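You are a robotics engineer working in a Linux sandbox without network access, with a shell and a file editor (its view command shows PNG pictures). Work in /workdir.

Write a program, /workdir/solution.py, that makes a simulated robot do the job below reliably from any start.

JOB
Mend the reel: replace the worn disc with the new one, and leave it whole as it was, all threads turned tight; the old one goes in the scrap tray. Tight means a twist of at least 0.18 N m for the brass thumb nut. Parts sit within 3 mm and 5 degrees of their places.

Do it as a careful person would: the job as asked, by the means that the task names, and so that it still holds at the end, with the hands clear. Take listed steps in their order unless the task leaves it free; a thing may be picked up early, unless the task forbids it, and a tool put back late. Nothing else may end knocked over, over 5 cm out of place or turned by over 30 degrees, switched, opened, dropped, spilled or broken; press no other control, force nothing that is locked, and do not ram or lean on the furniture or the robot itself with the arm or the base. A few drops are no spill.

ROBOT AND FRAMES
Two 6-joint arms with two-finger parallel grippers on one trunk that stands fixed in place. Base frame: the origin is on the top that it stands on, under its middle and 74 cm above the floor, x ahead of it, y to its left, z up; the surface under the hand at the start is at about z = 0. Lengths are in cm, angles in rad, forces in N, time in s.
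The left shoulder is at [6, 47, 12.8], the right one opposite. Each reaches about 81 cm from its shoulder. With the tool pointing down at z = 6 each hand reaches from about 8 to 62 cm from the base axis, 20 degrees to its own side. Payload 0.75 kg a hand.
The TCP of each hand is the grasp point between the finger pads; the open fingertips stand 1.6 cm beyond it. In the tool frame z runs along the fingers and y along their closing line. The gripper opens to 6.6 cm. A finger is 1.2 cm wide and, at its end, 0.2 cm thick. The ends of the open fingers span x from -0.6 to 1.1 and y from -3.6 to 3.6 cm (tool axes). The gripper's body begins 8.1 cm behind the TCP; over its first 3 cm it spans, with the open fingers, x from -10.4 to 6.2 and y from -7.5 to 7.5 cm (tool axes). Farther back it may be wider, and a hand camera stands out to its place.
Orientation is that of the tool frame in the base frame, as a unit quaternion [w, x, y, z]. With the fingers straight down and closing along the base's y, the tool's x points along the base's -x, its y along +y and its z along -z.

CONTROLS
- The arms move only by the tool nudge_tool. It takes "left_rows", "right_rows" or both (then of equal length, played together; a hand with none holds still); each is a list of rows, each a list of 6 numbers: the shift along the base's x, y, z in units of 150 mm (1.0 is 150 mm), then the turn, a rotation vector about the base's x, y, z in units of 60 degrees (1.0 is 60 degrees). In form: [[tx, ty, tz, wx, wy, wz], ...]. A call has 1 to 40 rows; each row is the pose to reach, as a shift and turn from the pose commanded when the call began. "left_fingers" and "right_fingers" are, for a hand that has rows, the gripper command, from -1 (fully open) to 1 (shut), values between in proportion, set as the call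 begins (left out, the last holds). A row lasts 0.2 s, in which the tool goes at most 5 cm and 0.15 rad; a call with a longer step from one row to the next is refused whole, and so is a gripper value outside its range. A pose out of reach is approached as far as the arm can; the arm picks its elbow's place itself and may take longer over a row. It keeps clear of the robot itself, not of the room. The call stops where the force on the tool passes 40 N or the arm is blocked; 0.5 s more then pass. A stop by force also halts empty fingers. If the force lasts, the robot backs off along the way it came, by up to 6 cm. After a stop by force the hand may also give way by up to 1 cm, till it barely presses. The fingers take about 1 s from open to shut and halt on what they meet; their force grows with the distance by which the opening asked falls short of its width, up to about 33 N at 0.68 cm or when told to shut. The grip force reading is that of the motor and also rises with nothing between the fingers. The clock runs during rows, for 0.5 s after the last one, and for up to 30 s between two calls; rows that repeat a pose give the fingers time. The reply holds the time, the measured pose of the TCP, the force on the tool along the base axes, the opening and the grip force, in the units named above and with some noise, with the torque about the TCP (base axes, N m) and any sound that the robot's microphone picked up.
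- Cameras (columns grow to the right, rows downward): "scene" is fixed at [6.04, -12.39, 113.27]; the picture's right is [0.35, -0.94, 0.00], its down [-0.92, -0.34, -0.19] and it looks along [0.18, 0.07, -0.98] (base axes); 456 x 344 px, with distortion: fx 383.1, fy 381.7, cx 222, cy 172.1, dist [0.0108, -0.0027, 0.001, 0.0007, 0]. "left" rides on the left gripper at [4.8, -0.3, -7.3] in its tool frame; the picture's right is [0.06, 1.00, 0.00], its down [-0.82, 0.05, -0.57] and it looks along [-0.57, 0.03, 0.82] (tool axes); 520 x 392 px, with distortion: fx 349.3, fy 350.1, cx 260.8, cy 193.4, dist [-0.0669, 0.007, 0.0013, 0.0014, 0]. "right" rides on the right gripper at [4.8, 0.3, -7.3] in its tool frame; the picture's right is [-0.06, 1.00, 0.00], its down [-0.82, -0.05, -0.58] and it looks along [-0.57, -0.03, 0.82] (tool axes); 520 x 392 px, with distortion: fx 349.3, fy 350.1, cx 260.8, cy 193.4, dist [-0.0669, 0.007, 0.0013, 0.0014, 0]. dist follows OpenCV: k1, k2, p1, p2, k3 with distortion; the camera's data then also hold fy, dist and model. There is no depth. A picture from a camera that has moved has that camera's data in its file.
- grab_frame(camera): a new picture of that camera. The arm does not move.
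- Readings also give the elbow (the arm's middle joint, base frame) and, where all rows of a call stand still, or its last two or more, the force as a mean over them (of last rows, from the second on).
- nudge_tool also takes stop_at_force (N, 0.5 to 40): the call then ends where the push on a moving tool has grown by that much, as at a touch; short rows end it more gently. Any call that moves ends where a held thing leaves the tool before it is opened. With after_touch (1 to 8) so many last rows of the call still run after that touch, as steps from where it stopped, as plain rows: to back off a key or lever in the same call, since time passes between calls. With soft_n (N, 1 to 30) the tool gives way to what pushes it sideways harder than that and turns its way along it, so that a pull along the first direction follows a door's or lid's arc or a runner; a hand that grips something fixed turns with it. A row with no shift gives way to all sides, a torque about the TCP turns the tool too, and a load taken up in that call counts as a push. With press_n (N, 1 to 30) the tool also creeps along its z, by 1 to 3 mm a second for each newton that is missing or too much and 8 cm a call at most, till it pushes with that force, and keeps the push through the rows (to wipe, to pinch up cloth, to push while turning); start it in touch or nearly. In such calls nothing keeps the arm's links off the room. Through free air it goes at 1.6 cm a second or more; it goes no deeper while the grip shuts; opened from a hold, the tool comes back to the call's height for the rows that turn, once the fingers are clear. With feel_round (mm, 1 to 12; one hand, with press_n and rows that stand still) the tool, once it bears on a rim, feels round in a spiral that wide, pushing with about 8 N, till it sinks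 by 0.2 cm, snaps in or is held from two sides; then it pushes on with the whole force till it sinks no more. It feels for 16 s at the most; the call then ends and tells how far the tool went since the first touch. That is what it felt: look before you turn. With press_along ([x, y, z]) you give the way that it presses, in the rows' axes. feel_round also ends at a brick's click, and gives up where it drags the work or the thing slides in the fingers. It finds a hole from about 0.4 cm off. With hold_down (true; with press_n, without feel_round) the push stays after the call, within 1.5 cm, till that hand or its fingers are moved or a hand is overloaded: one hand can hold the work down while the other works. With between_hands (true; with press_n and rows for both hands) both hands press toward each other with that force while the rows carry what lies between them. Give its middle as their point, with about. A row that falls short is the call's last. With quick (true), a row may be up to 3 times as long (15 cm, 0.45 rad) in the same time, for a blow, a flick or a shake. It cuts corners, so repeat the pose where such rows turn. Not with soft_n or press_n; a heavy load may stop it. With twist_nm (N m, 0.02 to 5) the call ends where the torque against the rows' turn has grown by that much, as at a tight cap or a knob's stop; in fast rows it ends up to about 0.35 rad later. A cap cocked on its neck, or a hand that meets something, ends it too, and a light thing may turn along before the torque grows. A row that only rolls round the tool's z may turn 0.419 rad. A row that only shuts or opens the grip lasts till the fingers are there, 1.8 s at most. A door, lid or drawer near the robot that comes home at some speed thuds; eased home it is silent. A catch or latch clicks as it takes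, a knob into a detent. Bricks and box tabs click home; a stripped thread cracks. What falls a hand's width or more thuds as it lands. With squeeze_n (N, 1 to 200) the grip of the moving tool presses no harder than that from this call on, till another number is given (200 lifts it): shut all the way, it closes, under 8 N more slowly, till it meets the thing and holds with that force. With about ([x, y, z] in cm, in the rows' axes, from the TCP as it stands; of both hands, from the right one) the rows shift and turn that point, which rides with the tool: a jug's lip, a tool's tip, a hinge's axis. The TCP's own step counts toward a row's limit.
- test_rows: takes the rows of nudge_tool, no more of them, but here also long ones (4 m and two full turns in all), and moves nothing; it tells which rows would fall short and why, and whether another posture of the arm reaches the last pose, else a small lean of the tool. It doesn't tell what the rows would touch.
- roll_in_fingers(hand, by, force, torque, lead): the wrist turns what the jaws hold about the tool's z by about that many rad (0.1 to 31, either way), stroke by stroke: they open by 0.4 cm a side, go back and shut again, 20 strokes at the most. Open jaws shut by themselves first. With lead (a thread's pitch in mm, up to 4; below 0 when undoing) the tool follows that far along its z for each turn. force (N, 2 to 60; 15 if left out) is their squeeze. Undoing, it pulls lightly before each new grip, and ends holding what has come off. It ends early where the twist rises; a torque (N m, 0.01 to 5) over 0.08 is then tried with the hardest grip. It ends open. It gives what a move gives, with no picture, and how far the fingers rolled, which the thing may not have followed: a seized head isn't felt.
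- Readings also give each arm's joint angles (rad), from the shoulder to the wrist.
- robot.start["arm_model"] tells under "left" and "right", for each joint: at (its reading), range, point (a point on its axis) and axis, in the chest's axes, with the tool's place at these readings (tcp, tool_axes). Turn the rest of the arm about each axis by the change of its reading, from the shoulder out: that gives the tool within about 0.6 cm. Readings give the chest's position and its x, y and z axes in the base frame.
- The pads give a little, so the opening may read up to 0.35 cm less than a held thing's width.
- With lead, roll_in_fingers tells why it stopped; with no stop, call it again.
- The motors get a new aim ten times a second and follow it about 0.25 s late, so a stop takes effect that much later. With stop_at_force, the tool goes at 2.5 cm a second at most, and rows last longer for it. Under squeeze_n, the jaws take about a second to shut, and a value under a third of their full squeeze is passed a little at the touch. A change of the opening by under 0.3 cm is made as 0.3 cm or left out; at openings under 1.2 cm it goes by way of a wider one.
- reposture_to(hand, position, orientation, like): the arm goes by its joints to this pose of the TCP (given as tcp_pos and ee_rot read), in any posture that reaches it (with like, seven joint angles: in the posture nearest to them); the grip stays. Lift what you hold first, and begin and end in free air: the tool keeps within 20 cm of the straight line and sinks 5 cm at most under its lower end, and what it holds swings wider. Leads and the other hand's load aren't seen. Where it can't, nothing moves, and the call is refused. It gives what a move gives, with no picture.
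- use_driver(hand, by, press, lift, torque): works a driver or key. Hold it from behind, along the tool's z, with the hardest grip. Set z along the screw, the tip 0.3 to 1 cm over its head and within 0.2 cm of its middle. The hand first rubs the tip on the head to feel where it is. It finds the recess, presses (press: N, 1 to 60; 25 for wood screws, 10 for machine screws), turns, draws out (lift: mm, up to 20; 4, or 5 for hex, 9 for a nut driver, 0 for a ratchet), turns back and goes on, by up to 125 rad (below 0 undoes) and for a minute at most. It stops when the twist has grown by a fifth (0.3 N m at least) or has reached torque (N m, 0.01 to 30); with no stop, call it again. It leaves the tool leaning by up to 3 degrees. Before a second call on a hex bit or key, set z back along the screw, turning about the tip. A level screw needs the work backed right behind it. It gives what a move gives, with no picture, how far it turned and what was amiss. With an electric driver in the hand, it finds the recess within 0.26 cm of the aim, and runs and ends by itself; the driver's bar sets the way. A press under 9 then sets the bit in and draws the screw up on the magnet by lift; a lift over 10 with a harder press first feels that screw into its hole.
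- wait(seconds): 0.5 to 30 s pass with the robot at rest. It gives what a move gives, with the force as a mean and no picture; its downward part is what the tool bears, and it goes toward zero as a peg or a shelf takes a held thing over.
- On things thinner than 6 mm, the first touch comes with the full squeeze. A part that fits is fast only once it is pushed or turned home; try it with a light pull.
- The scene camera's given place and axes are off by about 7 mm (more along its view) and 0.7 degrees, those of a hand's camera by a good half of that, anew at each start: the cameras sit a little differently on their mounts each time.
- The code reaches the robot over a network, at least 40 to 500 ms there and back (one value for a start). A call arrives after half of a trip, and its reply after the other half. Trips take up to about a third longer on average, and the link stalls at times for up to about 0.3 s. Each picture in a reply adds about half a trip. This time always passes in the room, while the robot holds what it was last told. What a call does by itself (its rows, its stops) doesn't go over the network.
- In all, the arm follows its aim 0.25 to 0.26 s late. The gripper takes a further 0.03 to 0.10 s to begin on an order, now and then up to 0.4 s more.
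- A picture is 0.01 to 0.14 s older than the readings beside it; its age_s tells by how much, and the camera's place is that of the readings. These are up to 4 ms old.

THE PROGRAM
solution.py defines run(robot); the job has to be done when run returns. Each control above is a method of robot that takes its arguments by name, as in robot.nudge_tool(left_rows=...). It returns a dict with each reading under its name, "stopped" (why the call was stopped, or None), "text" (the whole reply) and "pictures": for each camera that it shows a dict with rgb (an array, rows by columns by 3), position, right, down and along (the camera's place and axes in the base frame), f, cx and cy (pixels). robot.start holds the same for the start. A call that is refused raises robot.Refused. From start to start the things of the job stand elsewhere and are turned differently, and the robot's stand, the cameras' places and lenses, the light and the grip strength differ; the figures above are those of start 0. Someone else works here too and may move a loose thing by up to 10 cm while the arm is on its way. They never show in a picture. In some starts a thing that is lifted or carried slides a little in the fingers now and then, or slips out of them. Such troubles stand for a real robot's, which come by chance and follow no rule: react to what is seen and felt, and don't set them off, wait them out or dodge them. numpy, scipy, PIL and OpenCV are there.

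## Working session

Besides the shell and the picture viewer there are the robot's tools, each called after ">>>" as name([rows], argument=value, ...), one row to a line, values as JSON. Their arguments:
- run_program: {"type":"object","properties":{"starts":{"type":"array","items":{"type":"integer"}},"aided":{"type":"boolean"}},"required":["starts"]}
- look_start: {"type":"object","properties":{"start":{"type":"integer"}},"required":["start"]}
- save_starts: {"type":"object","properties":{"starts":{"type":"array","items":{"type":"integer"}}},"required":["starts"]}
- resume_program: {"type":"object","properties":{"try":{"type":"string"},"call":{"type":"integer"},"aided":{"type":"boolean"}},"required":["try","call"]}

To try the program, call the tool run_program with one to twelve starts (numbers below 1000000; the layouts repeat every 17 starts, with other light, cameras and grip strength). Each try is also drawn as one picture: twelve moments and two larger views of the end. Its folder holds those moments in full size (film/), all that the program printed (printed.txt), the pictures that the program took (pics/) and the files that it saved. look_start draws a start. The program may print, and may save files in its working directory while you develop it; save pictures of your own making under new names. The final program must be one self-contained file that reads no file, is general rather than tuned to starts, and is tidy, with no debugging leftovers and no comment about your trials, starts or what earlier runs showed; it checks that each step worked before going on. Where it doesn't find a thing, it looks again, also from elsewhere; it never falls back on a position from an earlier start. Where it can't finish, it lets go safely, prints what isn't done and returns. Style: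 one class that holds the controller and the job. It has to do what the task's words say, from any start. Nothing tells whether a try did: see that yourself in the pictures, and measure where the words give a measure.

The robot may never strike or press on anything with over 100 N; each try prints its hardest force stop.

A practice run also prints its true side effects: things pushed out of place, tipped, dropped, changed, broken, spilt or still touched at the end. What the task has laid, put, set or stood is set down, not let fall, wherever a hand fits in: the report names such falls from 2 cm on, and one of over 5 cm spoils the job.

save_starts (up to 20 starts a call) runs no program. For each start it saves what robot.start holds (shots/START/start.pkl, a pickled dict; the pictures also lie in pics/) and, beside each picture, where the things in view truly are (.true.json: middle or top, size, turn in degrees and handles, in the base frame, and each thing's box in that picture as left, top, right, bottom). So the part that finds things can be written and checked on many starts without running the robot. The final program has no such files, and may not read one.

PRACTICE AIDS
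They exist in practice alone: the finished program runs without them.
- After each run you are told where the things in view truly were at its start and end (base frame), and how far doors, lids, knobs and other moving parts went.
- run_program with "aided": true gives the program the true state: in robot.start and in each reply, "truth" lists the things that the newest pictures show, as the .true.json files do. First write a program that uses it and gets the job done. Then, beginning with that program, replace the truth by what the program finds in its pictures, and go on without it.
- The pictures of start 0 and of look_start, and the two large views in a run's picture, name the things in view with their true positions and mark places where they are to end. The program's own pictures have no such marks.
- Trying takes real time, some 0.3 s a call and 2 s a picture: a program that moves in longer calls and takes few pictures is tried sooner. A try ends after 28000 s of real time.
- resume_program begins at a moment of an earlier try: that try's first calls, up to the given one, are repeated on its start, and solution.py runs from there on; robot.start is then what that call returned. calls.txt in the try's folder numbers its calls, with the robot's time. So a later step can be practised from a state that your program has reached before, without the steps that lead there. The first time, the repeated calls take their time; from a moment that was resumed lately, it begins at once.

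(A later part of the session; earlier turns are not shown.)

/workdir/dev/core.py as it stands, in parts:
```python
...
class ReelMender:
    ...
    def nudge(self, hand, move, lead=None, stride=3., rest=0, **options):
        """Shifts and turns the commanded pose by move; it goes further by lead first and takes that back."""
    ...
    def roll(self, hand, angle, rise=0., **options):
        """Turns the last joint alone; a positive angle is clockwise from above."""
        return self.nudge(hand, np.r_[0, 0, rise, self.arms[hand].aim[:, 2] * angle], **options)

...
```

```bash
cd /workdir && ls && ls dev runs && wc -l dev/*.py && cat dev/core.py
```

```text
dev
pics
runs
shots
solution.py
start0
viz
dev:
base.py
core.py
e1.py
e2.py
e3.py
e4.py
err.py
err2.py
fingfit.py
geo.py
hooks.py
l.sh
mont.py
reelfit.py
vis.py

runs:
002_start0
003_start0
003_start1
003_start2
003_start9
004_start0
005_start0
006_start0
007_start0
008_start0
   48 dev/base.py
  357 dev/core.py
   21 dev/e1.py
   20 dev/e2.py
   21 dev/e3.py
   42 dev/e4.py
    8 dev/err.py
   31 dev/err2.py
   38 dev/fingfit.py
   19 dev/geo.py
   60 dev/hooks.py
   20 dev/mont.py
   40 dev/reelfit.py
  146 dev/vis.py
  871 total
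"""Mends the reel: nut off, spool off, worn disc to the scrap tray, new disc on, spool on, nut tight.

Lengths are in cm. The arms' readings are some millimetres and degrees off, so every part is measured
with the hand camera, by fitting its outline to the picture's edges, just before it is touched.
"""
from types import SimpleNamespace as Data

import cv2
import numpy as np
from numpy.linalg import inv, norm
from scipy.optimize import least_squares
from scipy.spatial.transform import Rotation

UP = np.array([0., 0., 1.])
DOWN = np.diag([-1., 1., -1.])
JOINTS = [0, 1, 3, 4, 5, 6]
PLAY = np.array([.005, .009, .007, .001, .002, .006])    # how far friction lets each joint trail, rad
TIP = 1.6

# Shapes are lists of ('round', x, y, radius, z0, z1, edges) and ('box', x0, x1, y0, y1, z0, z1, edges).
# The edges that show well: t far top, n near top, b near bottom, s sides; h marks a hole, which hides nothing.
BASE = [('box', -6.72, 8.26, -7.01, 7.01, 0, 2.29, 'tnbs'), ('box', 5.2, 7.3, -3.7, 3.7, 2.2, 4, ''),
        ('box', -1.2, 1.2, 7, 9.25, 0, .2, 'tb'), ('box', -1.2, 1.2, -9.25, -7, 0, .2, 'tb'),
        ('round', 0, 8.29, .39, .2, .68, 'tb'), ('round', 0, -8.29, .39, .2, .68, 'tb'),
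        ('round', 0, 0, 5.6, 2.51, 3.27, 'tb')]
SPOOL = [('round', 0, 0, 5.2, 0, .5, ''), ('round', 0, 0, 4.8, .5, 2.5, ''), ('round', 0, 0, 5.2, 2.55, 2.78, 'tb'),
         ('round', 0, 0, 1.36, 3, 4.3, 'bs')]
KNOBS = [('round', 0, y, r, z0, z1, edges) for y in (-3.89, 3.89)
         for r, z0, z1, edges in ((.77, 4.2, 4.75, 'ts'), (.8, 3, 4.2, ''))]
NUT = [('round', 0, 0, 1.5, .8, 1.8, 'tnbs'), ('round', 0, 0, .42, 1, 1.8, 'tnh')]
DISC = [('round', 0, 0, 2.4, 0, .9, 'tnbs'), ('round', 0, 0, .5, 0, .9, 'tnh')]


def frame(rotation=None, position=(0, 0, 0)):
    pose = np.eye(4)
    pose[:3, 3] = position
    if rotation is not None:
        pose[:3, :3] = rotation
    return pose


def turn(vector):
    return Rotation.from_rotvec(vector).as_matrix()


def twist(x):
    return frame(turn(x[3:]), x[:3])


def gap(goal, pose):
    """The shift and the turn that lead from pose to goal."""
    return np.r_[goal[:3, 3] - pose[:3, 3], Rotation.from_matrix(goal[:3, :3] @ pose[:3, :3].T).as_rotvec()]


def apply(pose, points):
    return np.asarray(points) @ pose[:3, :3].T + pose[:3, 3]


def upright(position, yaw=0.):
    return frame(turn(UP * yaw), position)


def shifted(pose, shift):
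    return frame(None, shift) @ pose


def yaw_of(pose):
    return np.arctan2(-pose[0, 1], pose[1, 1])


def righting(axis):
    """The smallest turn that sets axis upright."""
    normal = np.cross(axis, UP)
    return turn(normal * np.arctan2(norm(normal), axis[2]) / max(norm(normal), 1e-12))


def raised(shape, height):
    return [solid[:-3] + (solid[-3] + height, solid[-2] + height, solid[-1]) for solid in shape]


class ReelMender:
    def __init__(self, robot):
        self.robot = robot
        self.now = dict(robot.start)
        self.arms = {hand: Data(model=robot.start['arm_model'][hand], lean=np.eye(3), mount=None)
                     for hand in ('left', 'right')}
        for hand, arm in self.arms.items():
            arm.aim = turn(UP * yaw_of(self.pose(hand))) @ DOWN

    # ---- moving ----

    def call(self, control, **arguments):
        reply = getattr(self.robot, control)(**arguments)
        self.now.update(reply)
        return reply

    def pose(self, hand):
        """The tool's pose as read, with the lean that the camera has found."""
        w, x, y, z = self.now[hand + '_ee_rot']
        return frame(self.arms[hand].lean @ Rotation.from_quat([x, y, z, w]).as_matrix(), self.now[hand + '_tcp_pos'])

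    def jacobian(self, hand):
        model, chain, columns = self.arms[hand].model, frame(None, self.now['chest position']), []
        for j in JOINTS:
            axis, point = np.array(model['axis'][j]), np.array(model['point'][j])
            way = chain[:3, :3] @ axis
            columns.append(np.r_[np.cross(way, self.now[hand + '_tcp_pos'] - apply(chain, point)), way])
            rotation = turn(axis * (self.now[hand + '_joint angles'][j] - model['at'][j]))
            chain = chain @ frame(rotation, point - rotation @ point)
        return np.array(columns).T

    def nudge(self, hand, move, lead=None, stride=3., rest=0, **options):
        """Shifts and turns the commanded pose by move; it goes further by lead first and takes that back."""
        far = move if lead is None else move + lead
        count = int(max(1, np.ceil(norm(far[:3]) / stride), np.ceil(norm(far[3:]) / .12)))
        path = [far * k / count for k in range(1, count + 1)] + ([] if lead is None else [far, far, far, move])
        rows = np.array(path + [move] * rest) / np.repeat([15, np.radians(60)], 3)
        reply = self.call('nudge_tool', **{hand + '_rows': rows.tolist()}, **options)
        arm = self.arms[hand]
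        arm.aim = arm.lean.T @ self.pose(hand)[:3, :3] if reply['stopped'] else turn(move[3:]) @ arm.aim
        return reply

    def step(self, hand, goal, **options):
        """One straight move; each joint that has to turn is led by as much as its friction makes it trail."""
        move = gap(goal, self.pose(hand))
        move[3:] = self.arms[hand].lean.T @ move[3:]
        jacobian = self.jacobian(hand)
        need = np.linalg.lstsq(jacobian, move, rcond=1e-3)[0]
        lead = jacobian @ (PLAY * np.clip(need / .002, -1, 1)) if abs(need).max() < .4 else None
        return self.nudge(hand, move, lead, **options)

    def go(self, hand, goal, within=.4, tries=6, **options):
        for _ in range(tries):
            stopped = self.step(hand, goal, **options)['stopped']
            miss = gap(goal, self.pose(hand))
            if stopped or max(norm(miss[:3]), norm(miss[3:]) * 6) < within:
                return not stopped
        return False

    def roll(self, hand, angle, rise=0., **options):
        """Turns the last joint alone; a positive angle is clockwise from above."""
        return self.nudge(hand, np.r_[0, 0, rise, self.arms[hand].aim[:, 2] * angle], **options)

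    def fingers(self, hand, width, rest=4, **options):
        self.nudge(hand, np.zeros(6), rest=rest, **{hand + '_fingers': float(np.clip(1 - width / 3.3, -1, 1))}, **options)
        return self.now[hand + '_width']

    @staticmethod
    def tool_at(position, yaw):
        return frame(turn(UP * yaw) @ DOWN, position)

    # ---- seeing ----

    def look(self, hand):
        picture = self.call('grab_frame', camera=hand)['pictures'][hand]
        return self.view_of(picture, hand)

    def view_of(self, picture, hand):
        rgb = np.asarray(picture['rgb'], np.float32)
        view = Data(lens=picture, rgb=rgb, tone=cv2.GaussianBlur(np.log(rgb + 25), (0, 0), .8), hand=hand,
                    tool=self.pose(hand), width=self.now[hand + '_width'])
        mount = self.arms[hand].mount
        if mount is None:
            axes = Rotation.from_matrix(np.array([picture[k] for k in ('right', 'down', 'along')]).T).as_matrix()
            mount = inv(view.tool) @ frame(axes, picture['position'])
        view.mount, view.camera = mount, view.tool @ mount
        view.covered = self.finger_mask(view)
        return view

    @staticmethod
    def project(view, points):
        """Pixels of points that are given in the camera's axes."""
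        lens, depth = view.lens, np.maximum(points[..., 2], .1)
        x, y = np.clip(points[..., 0] / depth, -1.5, 1.5), np.clip(points[..., 1] / depth, -1.5, 1.5)
        k1, k2, p1, p2, k3 = lens['dist']
        r2 = x * x + y * y
        radial = 1 + r2 * (k1 + r2 * (k2 + r2 * k3))
        return np.stack([lens['f'] * (x * radial + 2 * p1 * x * y + p2 * (r2 + 2 * x * x)) + lens['cx'],
                         lens['fy'] * (y * radial + p1 * (r2 + 2 * y * y) + 2 * p2 * x * y) + lens['cy']], -1)

    @staticmethod
    def finger_corners(width, side):
        y = width / 2
        return np.array([(1.39, y + 1.51, -1.4), (.8, y + .16, TIP), (.8, y, TIP), (-.2, y, TIP),
                         (-2.38, y + .61, -4.4)]) * [1, side, 1]

    def finger_mask(self, view):
        mask = np.zeros(view.rgb.shape[:2], np.uint8)
        for side in (-1, 1):
            p = self.project(view, apply(inv(view.mount), self.finger_corners(view.width, side)))
            outer, inner = p[1] + (p[0] - p[1]) * (1.7 if view.width < 3.8 else 6), p[3] + (p[4] - p[3]) * 2
            polygon = np.vstack([outer + [side * 600, -40], outer, p[1:4], inner, inner + [side * 900, 0]])
            cv2.fillPoly(mask, [polygon.round().astype(np.int32)], 1)
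        return cv2.dilate(mask, np.ones((9, 9), np.uint8)) > 0

    def normals(self, view, pose, points, tangents):
        pixels = self.project(view, apply(pose, points))
        along = self.project(view, apply(pose, points + .01 * tangents)) - pixels
        return pixels, along[:, ::-1] * [-1, 1] / (norm(along, axis=1)[:, None] + 1e-12)

    @staticmethod
    def edges(view, pixels, normals, reach):
        """Offsets and strengths of the colour edges within reach of each pixel, along its normal."""
        offsets = np.arange(-reach - 1, reach + 1.01, .5)
        lines = pixels[:, None] + offsets[:, None] * normals[:, None]
        profile = sum(cv2.remap(view.tone, (lines + aside * normals[:, None, ::-1] * [-1, 1]).astype(np.float32), None,
                                cv2.INTER_CUBIC, borderMode=cv2.BORDER_REPLICATE) for aside in (-1.2, 0, 1.2)) / 3
        change = profile[:, 2:] - profile[:, :-2]
        slope = np.sqrt(change.mean(-1) ** 2 + 9 * change.var(-1))
        a, b, c = slope[:, :-2], slope[:, 1:-1], slope[:, 2:]
        peak = (b > a) & (b >= c) & (b > .012)
        return offsets[2:-2] + .25 * (a - c) / np.minimum(a - 2 * b + c, -1e-9) * peak, b * peak

    def calibrate(self, hand):
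        """Finds how the camera sits on the gripper from the fingers' edges at two openings."""
        views = []
        for width in (3, 6.6):
            self.fingers(hand, width)
            views.append(self.look(hand))
        x = np.zeros(6)
        for reach in (35, 20, 10, 5, 3, 2):
            found = []
            for view in views:
                lines = [(corners[a], corners[b], np.linspace(*span)[:, None])
                         for corners in (self.finger_corners(view.width, side) for side in (-1, 1))
                         for a, b, span in ((1, 0, (.12, 1, 14)), (2, 3, (.2, .8, 6)), (3, 4, (.05, .9, 24)))]
                points = np.vstack([a + (b - a) * s for a, b, s in lines])
                tangents = np.vstack([(b - a) + 0 * s for a, b, s in lines])
                pixels, normals = self.normals(view, inv(twist(x) @ views[0].mount), points, tangents)
                offsets, strength = self.edges(view, pixels, normals, reach)
                hits = pixels + normals * np.take_along_axis(offsets, strength.argmax(1)[:, None], 1)
                found.append((points, hits, normals * (strength.max(1) > .06)[:, None]))
            points, hits, normals = map(np.vstack, zip(*found))

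            def misses(x):
                pixels = self.project(view, apply(inv(twist(x) @ views[0].mount), points))
                return np.r_[((pixels - hits) * normals).sum(1), x / [.6, .6, .6, .01, .01, .01]]
            result = least_squares(misses, x, loss='cauchy', f_scale=reach / 4)
            x = result.x
        share = np.mean((abs(result.fun[:-6]) < .7) & normals.any(1))
        if share > .6:
            self.arms[hand].mount = twist(x) @ views[0].mount
        return share > .6

    @staticmethod
    def solid_edges(solid, eye, spacing):
        """Pieces (points, tangents) of the edges that one solid shows to the eye."""
        wanted = solid[-1]
        if solid[0] == 'round':
            x, y, radius, z0, z1 = solid[1:6]
            facing = np.arctan2(eye[1] - y, eye[0] - x)
            half = np.arccos(min(1, radius / max(np.hypot(eye[0] - x, eye[1] - y), 1e-6)))
            count = int(np.clip(2 * np.pi * radius / spacing, 20, 90))
            angles = (np.arange(count) + .5) * 2 * np.pi / count - np.pi
            near = abs(angles) < half
            for edge, part, z in (('t', ~near, z1), ('n', near, z1), ('b', near, z0)):
                if edge in wanted:
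                    cos, sin = np.cos(angles[part] + facing), np.sin(angles[part] + facing)
                    yield np.c_[x + radius * cos, y + radius * sin, z + 0 * cos], np.c_[-sin, cos, 0 * cos]
            if 's' in wanted and half > .6:
                heights = np.linspace(z0, z1, max(2, int(1.5 * (z1 - z0) / spacing)) + 2)[1:-1, None] * UP
                for angle in (facing - half, facing + half):
                    yield heights + [x + radius * np.cos(angle), y + radius * np.sin(angle), 0], UP + 0 * heights
            return
        ends = np.reshape(solid[1:7], (3, 2))
        seen = np.c_[eye < ends[:, 0], eye > ends[:, 1]]
        for axis, (a, b) in enumerate(((1, 2), (0, 2), (0, 1))):
            for i, j in ((0, 0), (0, 1), (1, 0), (1, 1)):
                edge = 's' if axis == 2 else 'b' if j == 0 else 'n' if seen[a, i] else 't'
                if edge in wanted and (seen[a, i] != seen[b, j] or (edge == 'n' and seen[b, j])):
                    along = np.linspace(*ends[axis], max(2, int(np.ptp(ends[axis]) / spacing)) + 2)[1:-1]
                    points = np.zeros((len(along), 3))
                    points[:, axis], points[:, a], points[:, b] = along, ends[a, i], ends[b, j]
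                    yield points, np.eye(3)[axis] + 0 * points

    @staticmethod
    def hides(solid, eye, points, margin=.08):
        rays = np.where(abs(eye - points) < 1e-6, 1e-6, eye - points)
        if solid[0] == 'round':
            x, y, radius, z0, z1 = solid[1:6]
            enter, leave = np.sort((np.array([[z0 + .05], [z1 - .05]]) - points[:, 2]) / rays[:, 2], 0).clip(0, 1)
            off, flat = points[:, :2] - [x, y], rays[:, :2]
            nearest = np.clip(-(off * flat).sum(1) / (flat ** 2).sum(1), enter, leave)
            return (leave > enter) & (norm(off + nearest[:, None] * flat, axis=1) < radius + margin)
        ends = np.reshape(solid[1:7], (3, 2)) + np.outer([margin, margin, -.05], [-1, 1])
        crossings = np.sort((ends - points[..., None]) / rays[..., None], -1).clip(0, 1)
        return crossings[..., 0].max(1) < crossings[..., 1].min(1)

    def outline(self, shape, eye, spacing=.4):
        pieces = [(points, tangents, np.full(len(points), k)) for k, solid in enumerate(shape)
                  for points, tangents in self.solid_edges(solid, eye, spacing)]
        points, tangents, owner = map(np.concatenate, zip(*pieces))
        seen = np.ones(len(points), bool)
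        for k, solid in enumerate(shape):
            if 'h' not in solid[-1]:
                seen &= (owner == k) | ~self.hides(solid, eye, points)
        return points[seen], tangents[seen]

    @staticmethod
    def in_sight(view, pixels):
        rows, columns = view.covered.shape
        u, v = pixels[..., 0].round().astype(int), pixels[..., 1].round().astype(int)
        return (u > 2) & (u < columns - 3) & (v > 2) & (v < rows - 3) & \
            ~view.covered[v.clip(0, rows - 1), u.clip(0, columns - 1)]

    def search(self, view, shape, pose, span, pitch=.2, turns=(0,)):
        """Slides the shape about pose, in its own x and y, to where the picture's edges follow it best."""
        smooth = cv2.GaussianBlur(view.tone, (0, 0), 1.2)
        dx, dy = (cv2.Sobel(smooth, cv2.CV_32F, *order) / 4 for order in ((1, 0), (0, 1)))
        xx, xy, yy = (3 * (a * b).sum(-1) - 8 * a.mean(-1) * b.mean(-1) for a, b in ((dx, dx), (dx, dy), (dy, dy)))
        field = np.dstack([xx - yy, 2 * xy]) * (~view.covered / (xx + yy + .03 ** 2))[..., None]
        steps = np.arange(-round(span / pitch), round(span / pitch) + 1) * pitch
        grid = np.stack(np.meshgrid(steps, steps, [0.]), -1).reshape(-1, 3)
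        best = (-np.inf, pose)
        for angle in turns:
            turned = pose @ upright((0, 0, 0), angle)
            seen_from = inv(view.camera) @ turned
            points, tangents = self.outline(shape, inv(seen_from)[:3, 3], .7)
            nx, ny = self.normals(view, seen_from, points, tangents)[1].T
            pixels = self.project(view, apply(seen_from, grid[:, None] + points)).astype(np.float32)
            found = cv2.remap(field.astype(np.float32), pixels, None, cv2.INTER_LINEAR)
            score = (found * np.c_[nx * nx - ny * ny, 2 * nx * ny]).sum(-1).mean(1)
            if score.max() > best[0]:
                best = (score.max(), turned @ frame(None, grid[score.argmax()]))
        return best[1]

    def fit(self, view, shape, pose, doubt):
        """Refines pose on the picture's edges; doubt is how far its six values may be off."""
        start, x, stiffness = inv(view.camera) @ pose, np.zeros(6), 1 / np.square(doubt)
        for reach in (8, 6, 4, 2.5, 2):
            points, tangents = self.outline(shape, inv(start @ twist(x))[:3, 3], .3)
            pixels, normals = self.normals(view, start @ twist(x), points, tangents)
            seen = self.in_sight(view, pixels)
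            if seen.sum() < 15:
                return Data(pose=pose, match=0., seen=0.)
            points, pixels, normals = points[seen], pixels[seen], normals[seen]
            offsets, strength = self.edges(view, pixels, normals, reach)
            choice = (np.minimum(strength, .15) ** .7 * np.exp(-1.4 * (offsets / reach) ** 2)).argmax(1)[:, None]
            hits = pixels + normals * np.take_along_axis(offsets, choice, 1)
            trust = np.minimum(np.take_along_axis(strength, choice, 1)[:, 0] / .05, 1)

            def misses(x):
                return ((self.project(view, apply(start @ twist(x), points)) - hits) * normals).sum(1)
            for _ in range(4):
                miss = misses(x)
                slopes = np.array([misses(x + dx) - miss for dx in np.eye(6) * 1e-4]) * 1e4
                weighted = slopes * trust / (1 + (4 * miss / reach) ** 2) * (2 / reach) ** 2
                x = x - np.linalg.solve(weighted @ slopes.T + np.diag(stiffness), weighted @ miss + stiffness * x)
        return Data(pose=pose @ twist(x), match=np.mean((abs(miss) < 1) & (trust > 0)), seen=seen.mean())

    def level(self, view, pose):
        """Takes the lean of a thing that stands upright as the hand's own; returns the thing's pose without it."""
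        arm, rotation = self.arms[view.hand], righting(pose[:3, 2])
        arm.lean = rotation @ arm.lean
        about_tool = frame(rotation, view.tool[:3, 3] - rotation @ view.tool[:3, 3])
        view.tool, view.camera = about_tool @ view.tool, about_tool @ view.camera
        return about_tool @ pose
```

```bash
cd /workdir && cat dev/hooks.py dev/e4.py dev/l.sh dev/mont.py
```

```text
# ======== development only ========
import pickle, traceback, time
np.set_printoptions(precision=2, suppress=True, linewidth=200)
def deg(x): return np.r_[x[:3], np.degrees(x[3:])]
class Recorder:
    def __init__(s, robot):
        s.r = robot; s.start = robot.start; s.Refused = robot.Refused; s.calls = []
    def __getattr__(s, name):
        def f(**kw):
            try: rep = getattr(s.r, name)(**kw)
            except s.r.Refused as e:
                s.calls.append((name, kw, 'REFUSED ' + str(e))); raise
            s.calls.append((name, kw, rep)); return rep
        return f
LOG = open('log.txt', 'w')
def log(*a):
    print(*a, file=LOG); LOG.flush()
class DevMender(ReelMender):
    shots = 0
    def n(s): return len(s.robot.calls)
    def state(s, tag, h='right'):
        l = s.now
        log('#%d' % s.n(), tag, '| t', l['t'], 'p', l[h + '_tcp_pos'], 'yaw %.1f' % np.degrees(yaw_of(s.pose(h))), 'z', np.degrees(s.pose(h)[:2, 2]).round(1), 'F', l[h + '_wrist_force'], 'T', l[h + '_wrist_torque'], 'q', l[h + '_joint angles'][:2] + l[h + '_joint angles'][3:], 'w', l[h + '_width'], 'gf', l[h + '_gripper_force'], l['stopped'] or '')
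    def call(s, control, **kw):
        rep = super().call(control, **kw)
        keys = ('t:', 'left', 'right', 'chest', 'taken')
        extra = [l for l in rep['text'].split('\n') if not l.startswith(keys)]
        if extra: log('#%d' % s.n(), control, extra)
        return rep
    def step(s, hand, goal, **kw):
        a = gap(goal, s.pose(hand)); rep = super().step(hand, goal, **kw)
        if getattr(s, 'verbose', 0): log('#%d' % s.n(), '   step', deg(a), '->', deg(gap(goal, s.pose(hand))), s.now[hand + '_wrist_force'])
        return rep
    def go(s, hand, goal, *a, **kw):
        n = s.n(); ok = super().go(hand, goal, *a, **kw)
        log('#%d' % s.n(), ' go', hand, goal[:3, 3], ok, 'calls', s.n() - n, 'miss', deg(gap(goal, s.pose(hand))))
        return ok
    def look(s, hand):
        v = super().look(hand); v.n = s.n(); return v
    def fit(s, view, shape, pose, doubt):
        r = super().fit(view, shape, pose, doubt)
        log('#%d' % view.n, ' fit', len(shape), r.pose[:3, 3], 'yaw %.1f' % np.degrees(yaw_of(r.pose)), 'z', np.degrees(r.pose[:2, 2]), 'match %.2f seen %.2f' % (r.match, r.seen))
        im = view.rgb[:, :, ::-1].astype(np.uint8).copy(); T = inv(view.camera) @ r.pose
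        uv = s.project(view, apply(T, s.outline(shape, inv(T)[:3, 3])[0]))
        for (u, v), ok in zip(uv, s.in_sight(view, uv)):
            if ok: im[int(round(v)), int(round(u))] = (0, 255, 0); im[int(round(v)), int(round(u)) + 1] = (0, 255, 0)
        s.shots += 1; cv2.imwrite('fit_%03d_%03d.png' % (view.n, s.shots), im)
        return r
    def truth(s, name):
        for t in s.now.get('truth', []):
            if t['name'] == name: return t
    def tlog(s):
        log('   truth', [(t['name'], t.get('centre'), t['yaw'], t.get('tilt')) for t in s.now.get('truth', []) if t['name'] in ('new disc', 'worn disc', 'walnut spool', 'brass thumb nut')])
def run(robot):
    rec = Recorder(robot); m = DevMender(rec)
    try: script(m)
    finally:
        pickle.dump((rec.start, rec.calls, m.arms), open('rec.pkl', 'wb'))
def script(m):
    h='right'; c=np.array(m.truth('walnut spool')['centre'])*[1,1,0]
    p=m.pose(h)[:3,3]
    m.go(h,m.tool_at([p[0],p[1],max(p[2],30)],0),2); m.go(h,m.tool_at([20,-5,30],0),2); m.go(h,m.tool_at([20,-5,16],0),2)
    log('cal',m.calibrate(h),m.arms[h].mount[:3,3])
    full=BASE+raised(SPOOL+KNOBS,3.6)+raised(NUT,8)
    reel=upright(c); m.verbose=1
    for off,d in(((-4,0,19),.06),((-1,0,13.5),.01)):
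        m.go(h,m.tool_at(apply(reel,off),0),.2)
        v=m.look(h); r=m.fit(v,full,m.search(v,full,reel,2.5),[2,2,2,d,d,.05]); reel=m.level(v,r.pose); log(reel[:3,3])
    m.fingers(h,4.2)
    m.roll(h,2.0); yaw=yaw_of(m.pose(h))
    m.go(h,m.tool_at(apply(reel,(0,0,12)),yaw),.08)
    m.go(h,m.tool_at(apply(reel,(0,0,10.6)),yaw),.08); m.state('at nut')
    for k in range(14):
        m.fingers(h,0,squeeze_n=25); m.roll(h,-4.7,.09,rest=1); m.state('undo')
        z=m.pose(h)[2,3]; m.nudge(h,np.r_[0,0,1.,0,0,0],rest=2); m.state('pull'); m.tlog()
        if m.pose(h)[2,3]-z>.5: break
        m.nudge(h,np.r_[0,0,-1.,0,0,0]); m.fingers(h,3.9); m.roll(h,4.7)
    m.look(h); m.tlog()
    m.nudge(h,np.r_[0,0,2.,0,0,0]); m.look(h); m.tlog(); m.verbose=0
    m.roll(h,2.7); m.look(h); m.tlog()
    def views(tag):
        for off,R in(((-4,0,19),DOWN),((-4,0,14),DOWN),((1,0,15),turn([0,.5,0])@DOWN),((-10,0,15),DOWN),((-12,0,9),turn([0,-.3,0])@DOWN),((-10,0,16),DOWN)):
            m.go(h,frame(R,apply(reel,off)),.5); m.look(h); log(tag,m.n())
    park=reel[:3,3]+[3,14,0]
    m.go(h,m.tool_at(park+[0,0,14],0),.5); m.look(h)
    m.go(h,m.tool_at(park+[0,0,4],0),.2); m.look(h); m.verbose=1
    for z in np.arange(3.2,1.9,-.2): m.step(h,m.tool_at(park+[0,0,z],0))
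    m.verbose=0; m.look(h); m.tlog(); m.fingers(h,5); m.look(h); m.tlog(); m.go(h,m.tool_at(park+[-3,0,7],0),.5); m.look(h);m.tlog(); m.go(h,m.tool_at(park+[0,0,16],0),.5); m.fingers(h,6.6)
    views('S1')
    pickle.dump((reel,m.arms),open('/tmp/st.pkl','wb'))
    m.go(h,m.tool_at(apply(reel,(0,0,13)),0),.2); m.fingers(h,3.8)
    m.go(h,m.tool_at(apply(reel,(.2,0,8.45)),0),.08); m.look(h); m.fingers(h,0,squeeze_n=200); m.state('spool'); m.look(h); m.verbose=1
    for z in np.arange(9,15.6,.7): m.step(h,m.tool_at(apply(reel,(.2,0,z)),0))
    m.verbose=0; m.look(h); m.tlog(); m.call('wait',seconds=2); m.state('hold')
    park=reel[:3,3]+[14,14,0]
    m.go(h,m.tool_at(apply(reel,(-10,0,16)),0),.5); m.look(h)
    m.go(h,m.tool_at(park+[0,0,16],0),.5); m.look(h); m.go(h,m.tool_at(park+[0,0,6],0),.2); m.verbose=1
    for z in np.arange(5.4,4.1,-.2): m.step(h,m.tool_at(park+[0,0,z],0))
    m.verbose=0; m.look(h); m.fingers(h,4); m.go(h,m.tool_at(park+[0,0,12],0),.5); m.fingers(h,6.6); m.look(h); m.tlog(); m.go(h,m.tool_at(park+[0,0,17],0),.5)
    views('S2'); m.tlog()
#!/bin/bash
# show the log of the newest run
d=$(ls -d /workdir/runs/*_start${1:-*} | sort | tail -1); echo $d; sed 's/  */ /g; s/\[ /[/g; s/ \]/]/g' $d/log.txt
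import sys, cv2, numpy as np
def mont(files,out,cols=3,scale=1.0,rot=False,label=True,crop=None,gain=1.0):
    ims=[]
    for f in files:
        im=cv2.imread(f) if isinstance(f,str) else f
        if crop: im=im[crop[1]:crop[3],crop[0]:crop[2]]
        if rot: im=im[::-1,::-1].copy()
        if gain!=1: im=np.clip(im*gain,0,255).astype(np.uint8)
        if scale!=1: im=cv2.resize(im,None,fx=scale,fy=scale,interpolation=cv2.INTER_CUBIC if scale>1 else cv2.INTER_AREA)
        im=im.copy()
        if label and isinstance(f,str): cv2.putText(im,'/'.join(f.split('/')[-2:]).replace('.png',''),(4,14),0,0.45,(0,255,255),1)
        ims.append(im)
    H=max(i.shape[0] for i in ims);W=max(i.shape[1] for i in ims)
    ims=[cv2.copyMakeBorder(i,0,H-i.shape[0],0,W-i.shape[1],0) for i in ims]
    while len(ims)%cols: ims.append(np.zeros_like(ims[0]))
    cv2.imwrite(out,np.vstack([np.hstack(ims[i:i+cols]) for i in range(0,len(ims),cols)]))
if __name__=='__main__':
    import argparse
    a=argparse.ArgumentParser();a.add_argument('files',nargs='+');a.add_argument('-o',default='viz/m.png');a.add_argument('-c',type=int,default=3);a.add_argument('-s',type=float,default=1);a.add_argument('-r',action='store_true');a.add_argument('-g',type=float,default=1);a.add_argument('--crop',type=int,nargs=4)
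    a=a.parse_args();mont(a.files,a.o,a.c,a.s,a.r,crop=a.crop,gain=a.g)
```

View /workdir/start0/pics/000_scene.png

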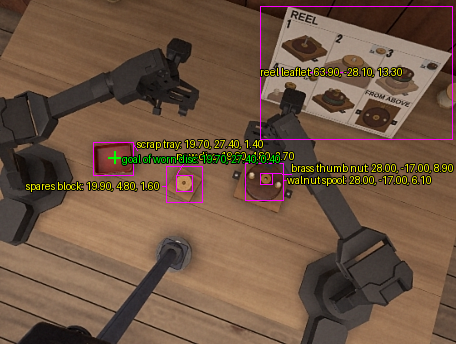

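```bash
cd /workdir && dev/l.sh | head -80; cat shots/0/pics/000_scene.true.json | head -80
```

```text
/workdir/runs/008_start0
#1 go right [31.37 -16.08 30.] True calls 1 miss [-0.15 -0.14 -0.08 -0.11 0. 0.11]
#2 go right [20. -5. 30.] True calls 1 miss [0.24 -0.24 0.32 0.46 0.23 -0.34]
#3 go right [20. -5. 16.] True calls 1 miss [0.05 0.25 0.1 0.34 -0.23 0.11]
cal True [4.84 0.09 -7.02]
#8 step [4.01 -11.55 3.26 0.57 -0.23 0.11] -> [0.03 -0.33 -0.3 -0.34 0.23 0.46] [2.0, 4.8, 2.4]
#9 step [0.03 -0.33 -0.3 -0.34 0.23 0.46] -> [0.07 0.3 -0.15 -0.46 0. -0.34] [-0.1, 0.4, -0.9]
#10 step [0.07 0.3 -0.15 -0.46 0. -0.34] -> [-0.05 0.15 -0.01 0.11 -0.34 0.] [-0.1, -1.1, -0.9]
#10 go right [24. -17. 19.] True calls 3 miss [-0.05 0.15 -0.01 0.11 -0.34 0.]
#11 fit 17 [27.11 -15.81 0.08] yaw -0.9 z [1.23 -2.63] match 0.96 seen 0.78
[27.52 -16.68 0.11]
#12 step [2.47 0.49 -5.4 2.74 0.89 0.01] -> [-0.07 -0.05 -0.13 -0.01 0.31 -0.01] [0.8, 0.9, 0.3]
#12 go right [26.52 -16.66 13.61] True calls 1 miss [-0.07 -0.05 -0.13 -0.01 0.31 -0.01]
#13 fit 17 [27.7 -16.59 0.2] yaw -1.2 z [-0.33 0.03] match 0.91 seen 0.72
[27.62 -16.58 0.19]
#16 step [1.05 0.13 -1.47 0.07 -0.05 -0.] -> [0.18 0.01 0.11 0.23 -0.08 0.32] [1.7, 1.6, -0.5]
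#17 step [0.18 0.01 0.11 0.23 -0.08 0.32] -> [-0.04 0.1 0.02 -0.12 -0.18 0.] [-1.9, -2.6, -1.6]
#18 step [-0.04 0.1 0.02 -0.12 -0.18 0.] -> [0.04 -0.19 -0.24 -0.12 0.24 -0.01] [0.4, 1.1, -0.1]
#19 step [0.04 -0.19 -0.24 -0.12 0.24 -0.01] -> [-0.11 0.26 0.14 0.13 -0.15 0.16] [-0.8, -0.6, 0.0]
#20 step [-0.11 0.26 0.14 0.13 -0.15 0.16] -> [0.03 -0.14 -0.11 -0.15 0.08 -0.1] [-1.0, -0.5, -0.7]
#21 step [0.03 -0.14 -0.11 -0.15 0.08 -0.1] -> [0.02 -0.06 0.06 -0.15 0.08 -0.] [0.0, -1.3, -0.4]
#21 go right [27.62 -16.58 12.19] False calls 6 miss [0.02 -0.06 0.06 -0.15 0.08 -0.]
#22 step [0.02 -0.06 -1.34 -0.15 0.08 -0.] -> [0.01 0.01 0.16 0.39 -0.12 0.] [0.3, -0.9, -1.5]
#23 step [0.01 0.01 0.16 0.39 -0.12 0.] -> [-0.03 -0.13 0.06 -0.24 0.01 -0.1] [1.7, 2.9, 0.4]
#24 step [-0.03 -0.13 0.06 -0.24 0.01 -0.1] -> [-0.08 0.03 -0.18 -0.02 0.3 0.25] [1.2, 0.6, -0.3]
#25 step [-0.08 0.03 -0.18 -0.02 0.3 0.25] -> [0.2 0.22 0.14 0.35 -0.28 -0.15] [-0.9, -1.3, -0.6]
#26 step [0.2 0.22 0.14 0.35 -0.28 -0.15] -> [-0.06 -0.07 -0.02 -0.09 -0.02 -0.1] [-0.3, -0.2, -0.6]
#27 step [-0.06 -0.07 -0.02 -0.09 -0.02 -0.1] -> [-0.03 -0.03 -0.03 0.01 0.04 -0.] [-0.7, 0.4, -0.4]
#27 go right [27.62 -16.58 10.79] True calls 6 miss [-0.03 -0.03 -0.03 0.01 0.04 -0.]
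#27 at nut | t 45.2 p [27.65, -16.55, 10.82] yaw -114.3 z [0. -0.] F [-0.7, 0.4, -0.4] T [-0.05, 0.04, 0.07] q [0.932, 0.103, 1.854, 0.044, 1.159, 2.909] w 4.2 gf 0.1 
{"time_s": 0.0, "things": [{"name": "new disc", "centre": [19.9, 4.8, 2.7], "size": [4.8, 4.8, 0.9], "yaw": -99.0, "tilt": 0, "foot_top_z": [2.2, 3.1], "box": [176, 175, 192, 191]}, {"name": "walnut spool", "centre": [28.0, -17.0, 6.1], "size": [10.4, 10.4, 5.0], "yaw": -90.0, "tilt": 0, "foot_top_z": [3.6, 8.6], "box": [245, 163, 283, 200]}, {"name": "brass thumb nut", "centre": [28.0, -17.0, 8.9], "size": [3.0, 3.0, 1.8], "yaw": -90.0, "tilt": 0, "foot_top_z": [8.0, 9.8], "box": [260, 173, 272, 184]}, {"name": "scrap", "top": [19.7, 27.4, 0.4], "size": [10.4, 8.4], "yaw": -63.0}, {"name": "spares block", "centre": [19.9, 4.8, 1.6], "size": [8.0, 8.0, 3.2], "yaw": -99.0, "tilt": 0, "foot_top_z": [0.0, 3.2], "box": [166, 166, 202, 202]}, {"name": "scrap tray", "centre": [19.7, 27.4, 1.4], "size": [11.0, 9.0, 2.8], "yaw": -63.0, "tilt": 0, "foot_top_z": [0.0, 2.8], "box": [93, 142, 133, 175]}, {"name": "reel leaflet", "centre": [63.9, -28.1, 13.3], "size": [42.0, 19.3, 26.5], "yaw": -88.0, "tilt": 0, "foot_top_z": [0.0, 26.5], "box": [260, 6, 452, 139]}]}
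```

```bash
cd /workdir && python - <<'E'
s=open('dev/core.py').read()
s=s.replace("PLAY = np.array([.005, .009, .007, .001, .002, .006])","PLAY = np.array([.003, .005, .004, .001, .001, .003])")
s=s.replace("def nudge(self, hand, move, lead=None, stride=3., rest=0, **options):","def nudge(self, hand, move, lead=None, stride=3., swing=.13, rest=0, **options):")
s=s.replace("np.ceil(norm(far[3:]) / .12)","np.ceil(norm(far[3:]) / swing)")
s=s.replace("""    def roll(self, hand, angle, rise=0., **options):""","""    def roll(self, hand, angle, swing=.3, **options):""")
s=s.replace("np.r_[0, 0, rise, self.arms[hand].aim[:, 2] * angle], **options)","np.r_[0, 0, 0, self.arms[hand].aim[:, 2] * angle], swing=swing, **options)")
open('dev/core.py','w').write(s)
s=open('dev/e4.py').read()
s=s.replace("m.roll(h,-4.7,.09,rest=1)","m.roll(h,-4.7,rest=1)").replace("m.nudge(h,np.r_[0,0,-1.,0,0,0]); m.fingers","m.nudge(h,np.r_[0,0,-.91,0,0,0]); m.fingers")
open('dev/e4.py','w').write(s)
E
cat dev/core.py dev/hooks.py dev/e4.py > solution.py
```

```text
(no output)
```

>>> run_program(starts=[0], aided=true)

```text
start 0: the program ran to its end; ended at 360 s after 209 calls; force stops 0; side effects: none; picture: runs/009_start0/film.png
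truly, at the start (base frame, cm): new disc middle [19.9, 4.8, 2.7], turned -99.0 degrees; walnut spool middle [28.0, -17.0, 6.1], turned -90.0 degrees; brass thumb nut middle [28.0, -17.0, 8.9], turned -90.0 degrees; scrap top [19.7, 27.4, 0.4], turned -63.0 degrees; spares block middle [19.9, 4.8, 1.6], turned -99.0 degrees; scrap tray middle [19.7, 27.4, 1.4], turned -63.0 degrees; reel leaflet middle [63.9, -28.1, 13.3], turned -88.0 degrees
truly, at the end (base frame, cm): new disc middle [19.9, 4.8, 2.7], turned -99.0 degrees; walnut spool middle [41.9, -2.8, 2.5], turned -78.0 degrees; brass thumb nut middle [42.0, -2.9, 5.3], turned -28.0 degrees; worn disc middle [28.0, -17.1, 4.3], turned -87.0 degrees; scrap top [19.7, 27.4, 0.4], turned -63.0 degrees; spares block middle [19.9, 4.8, 1.6], turned -99.0 degrees; scrap tray middle [19.7, 27.4, 1.4], turned -63.0 degrees
```

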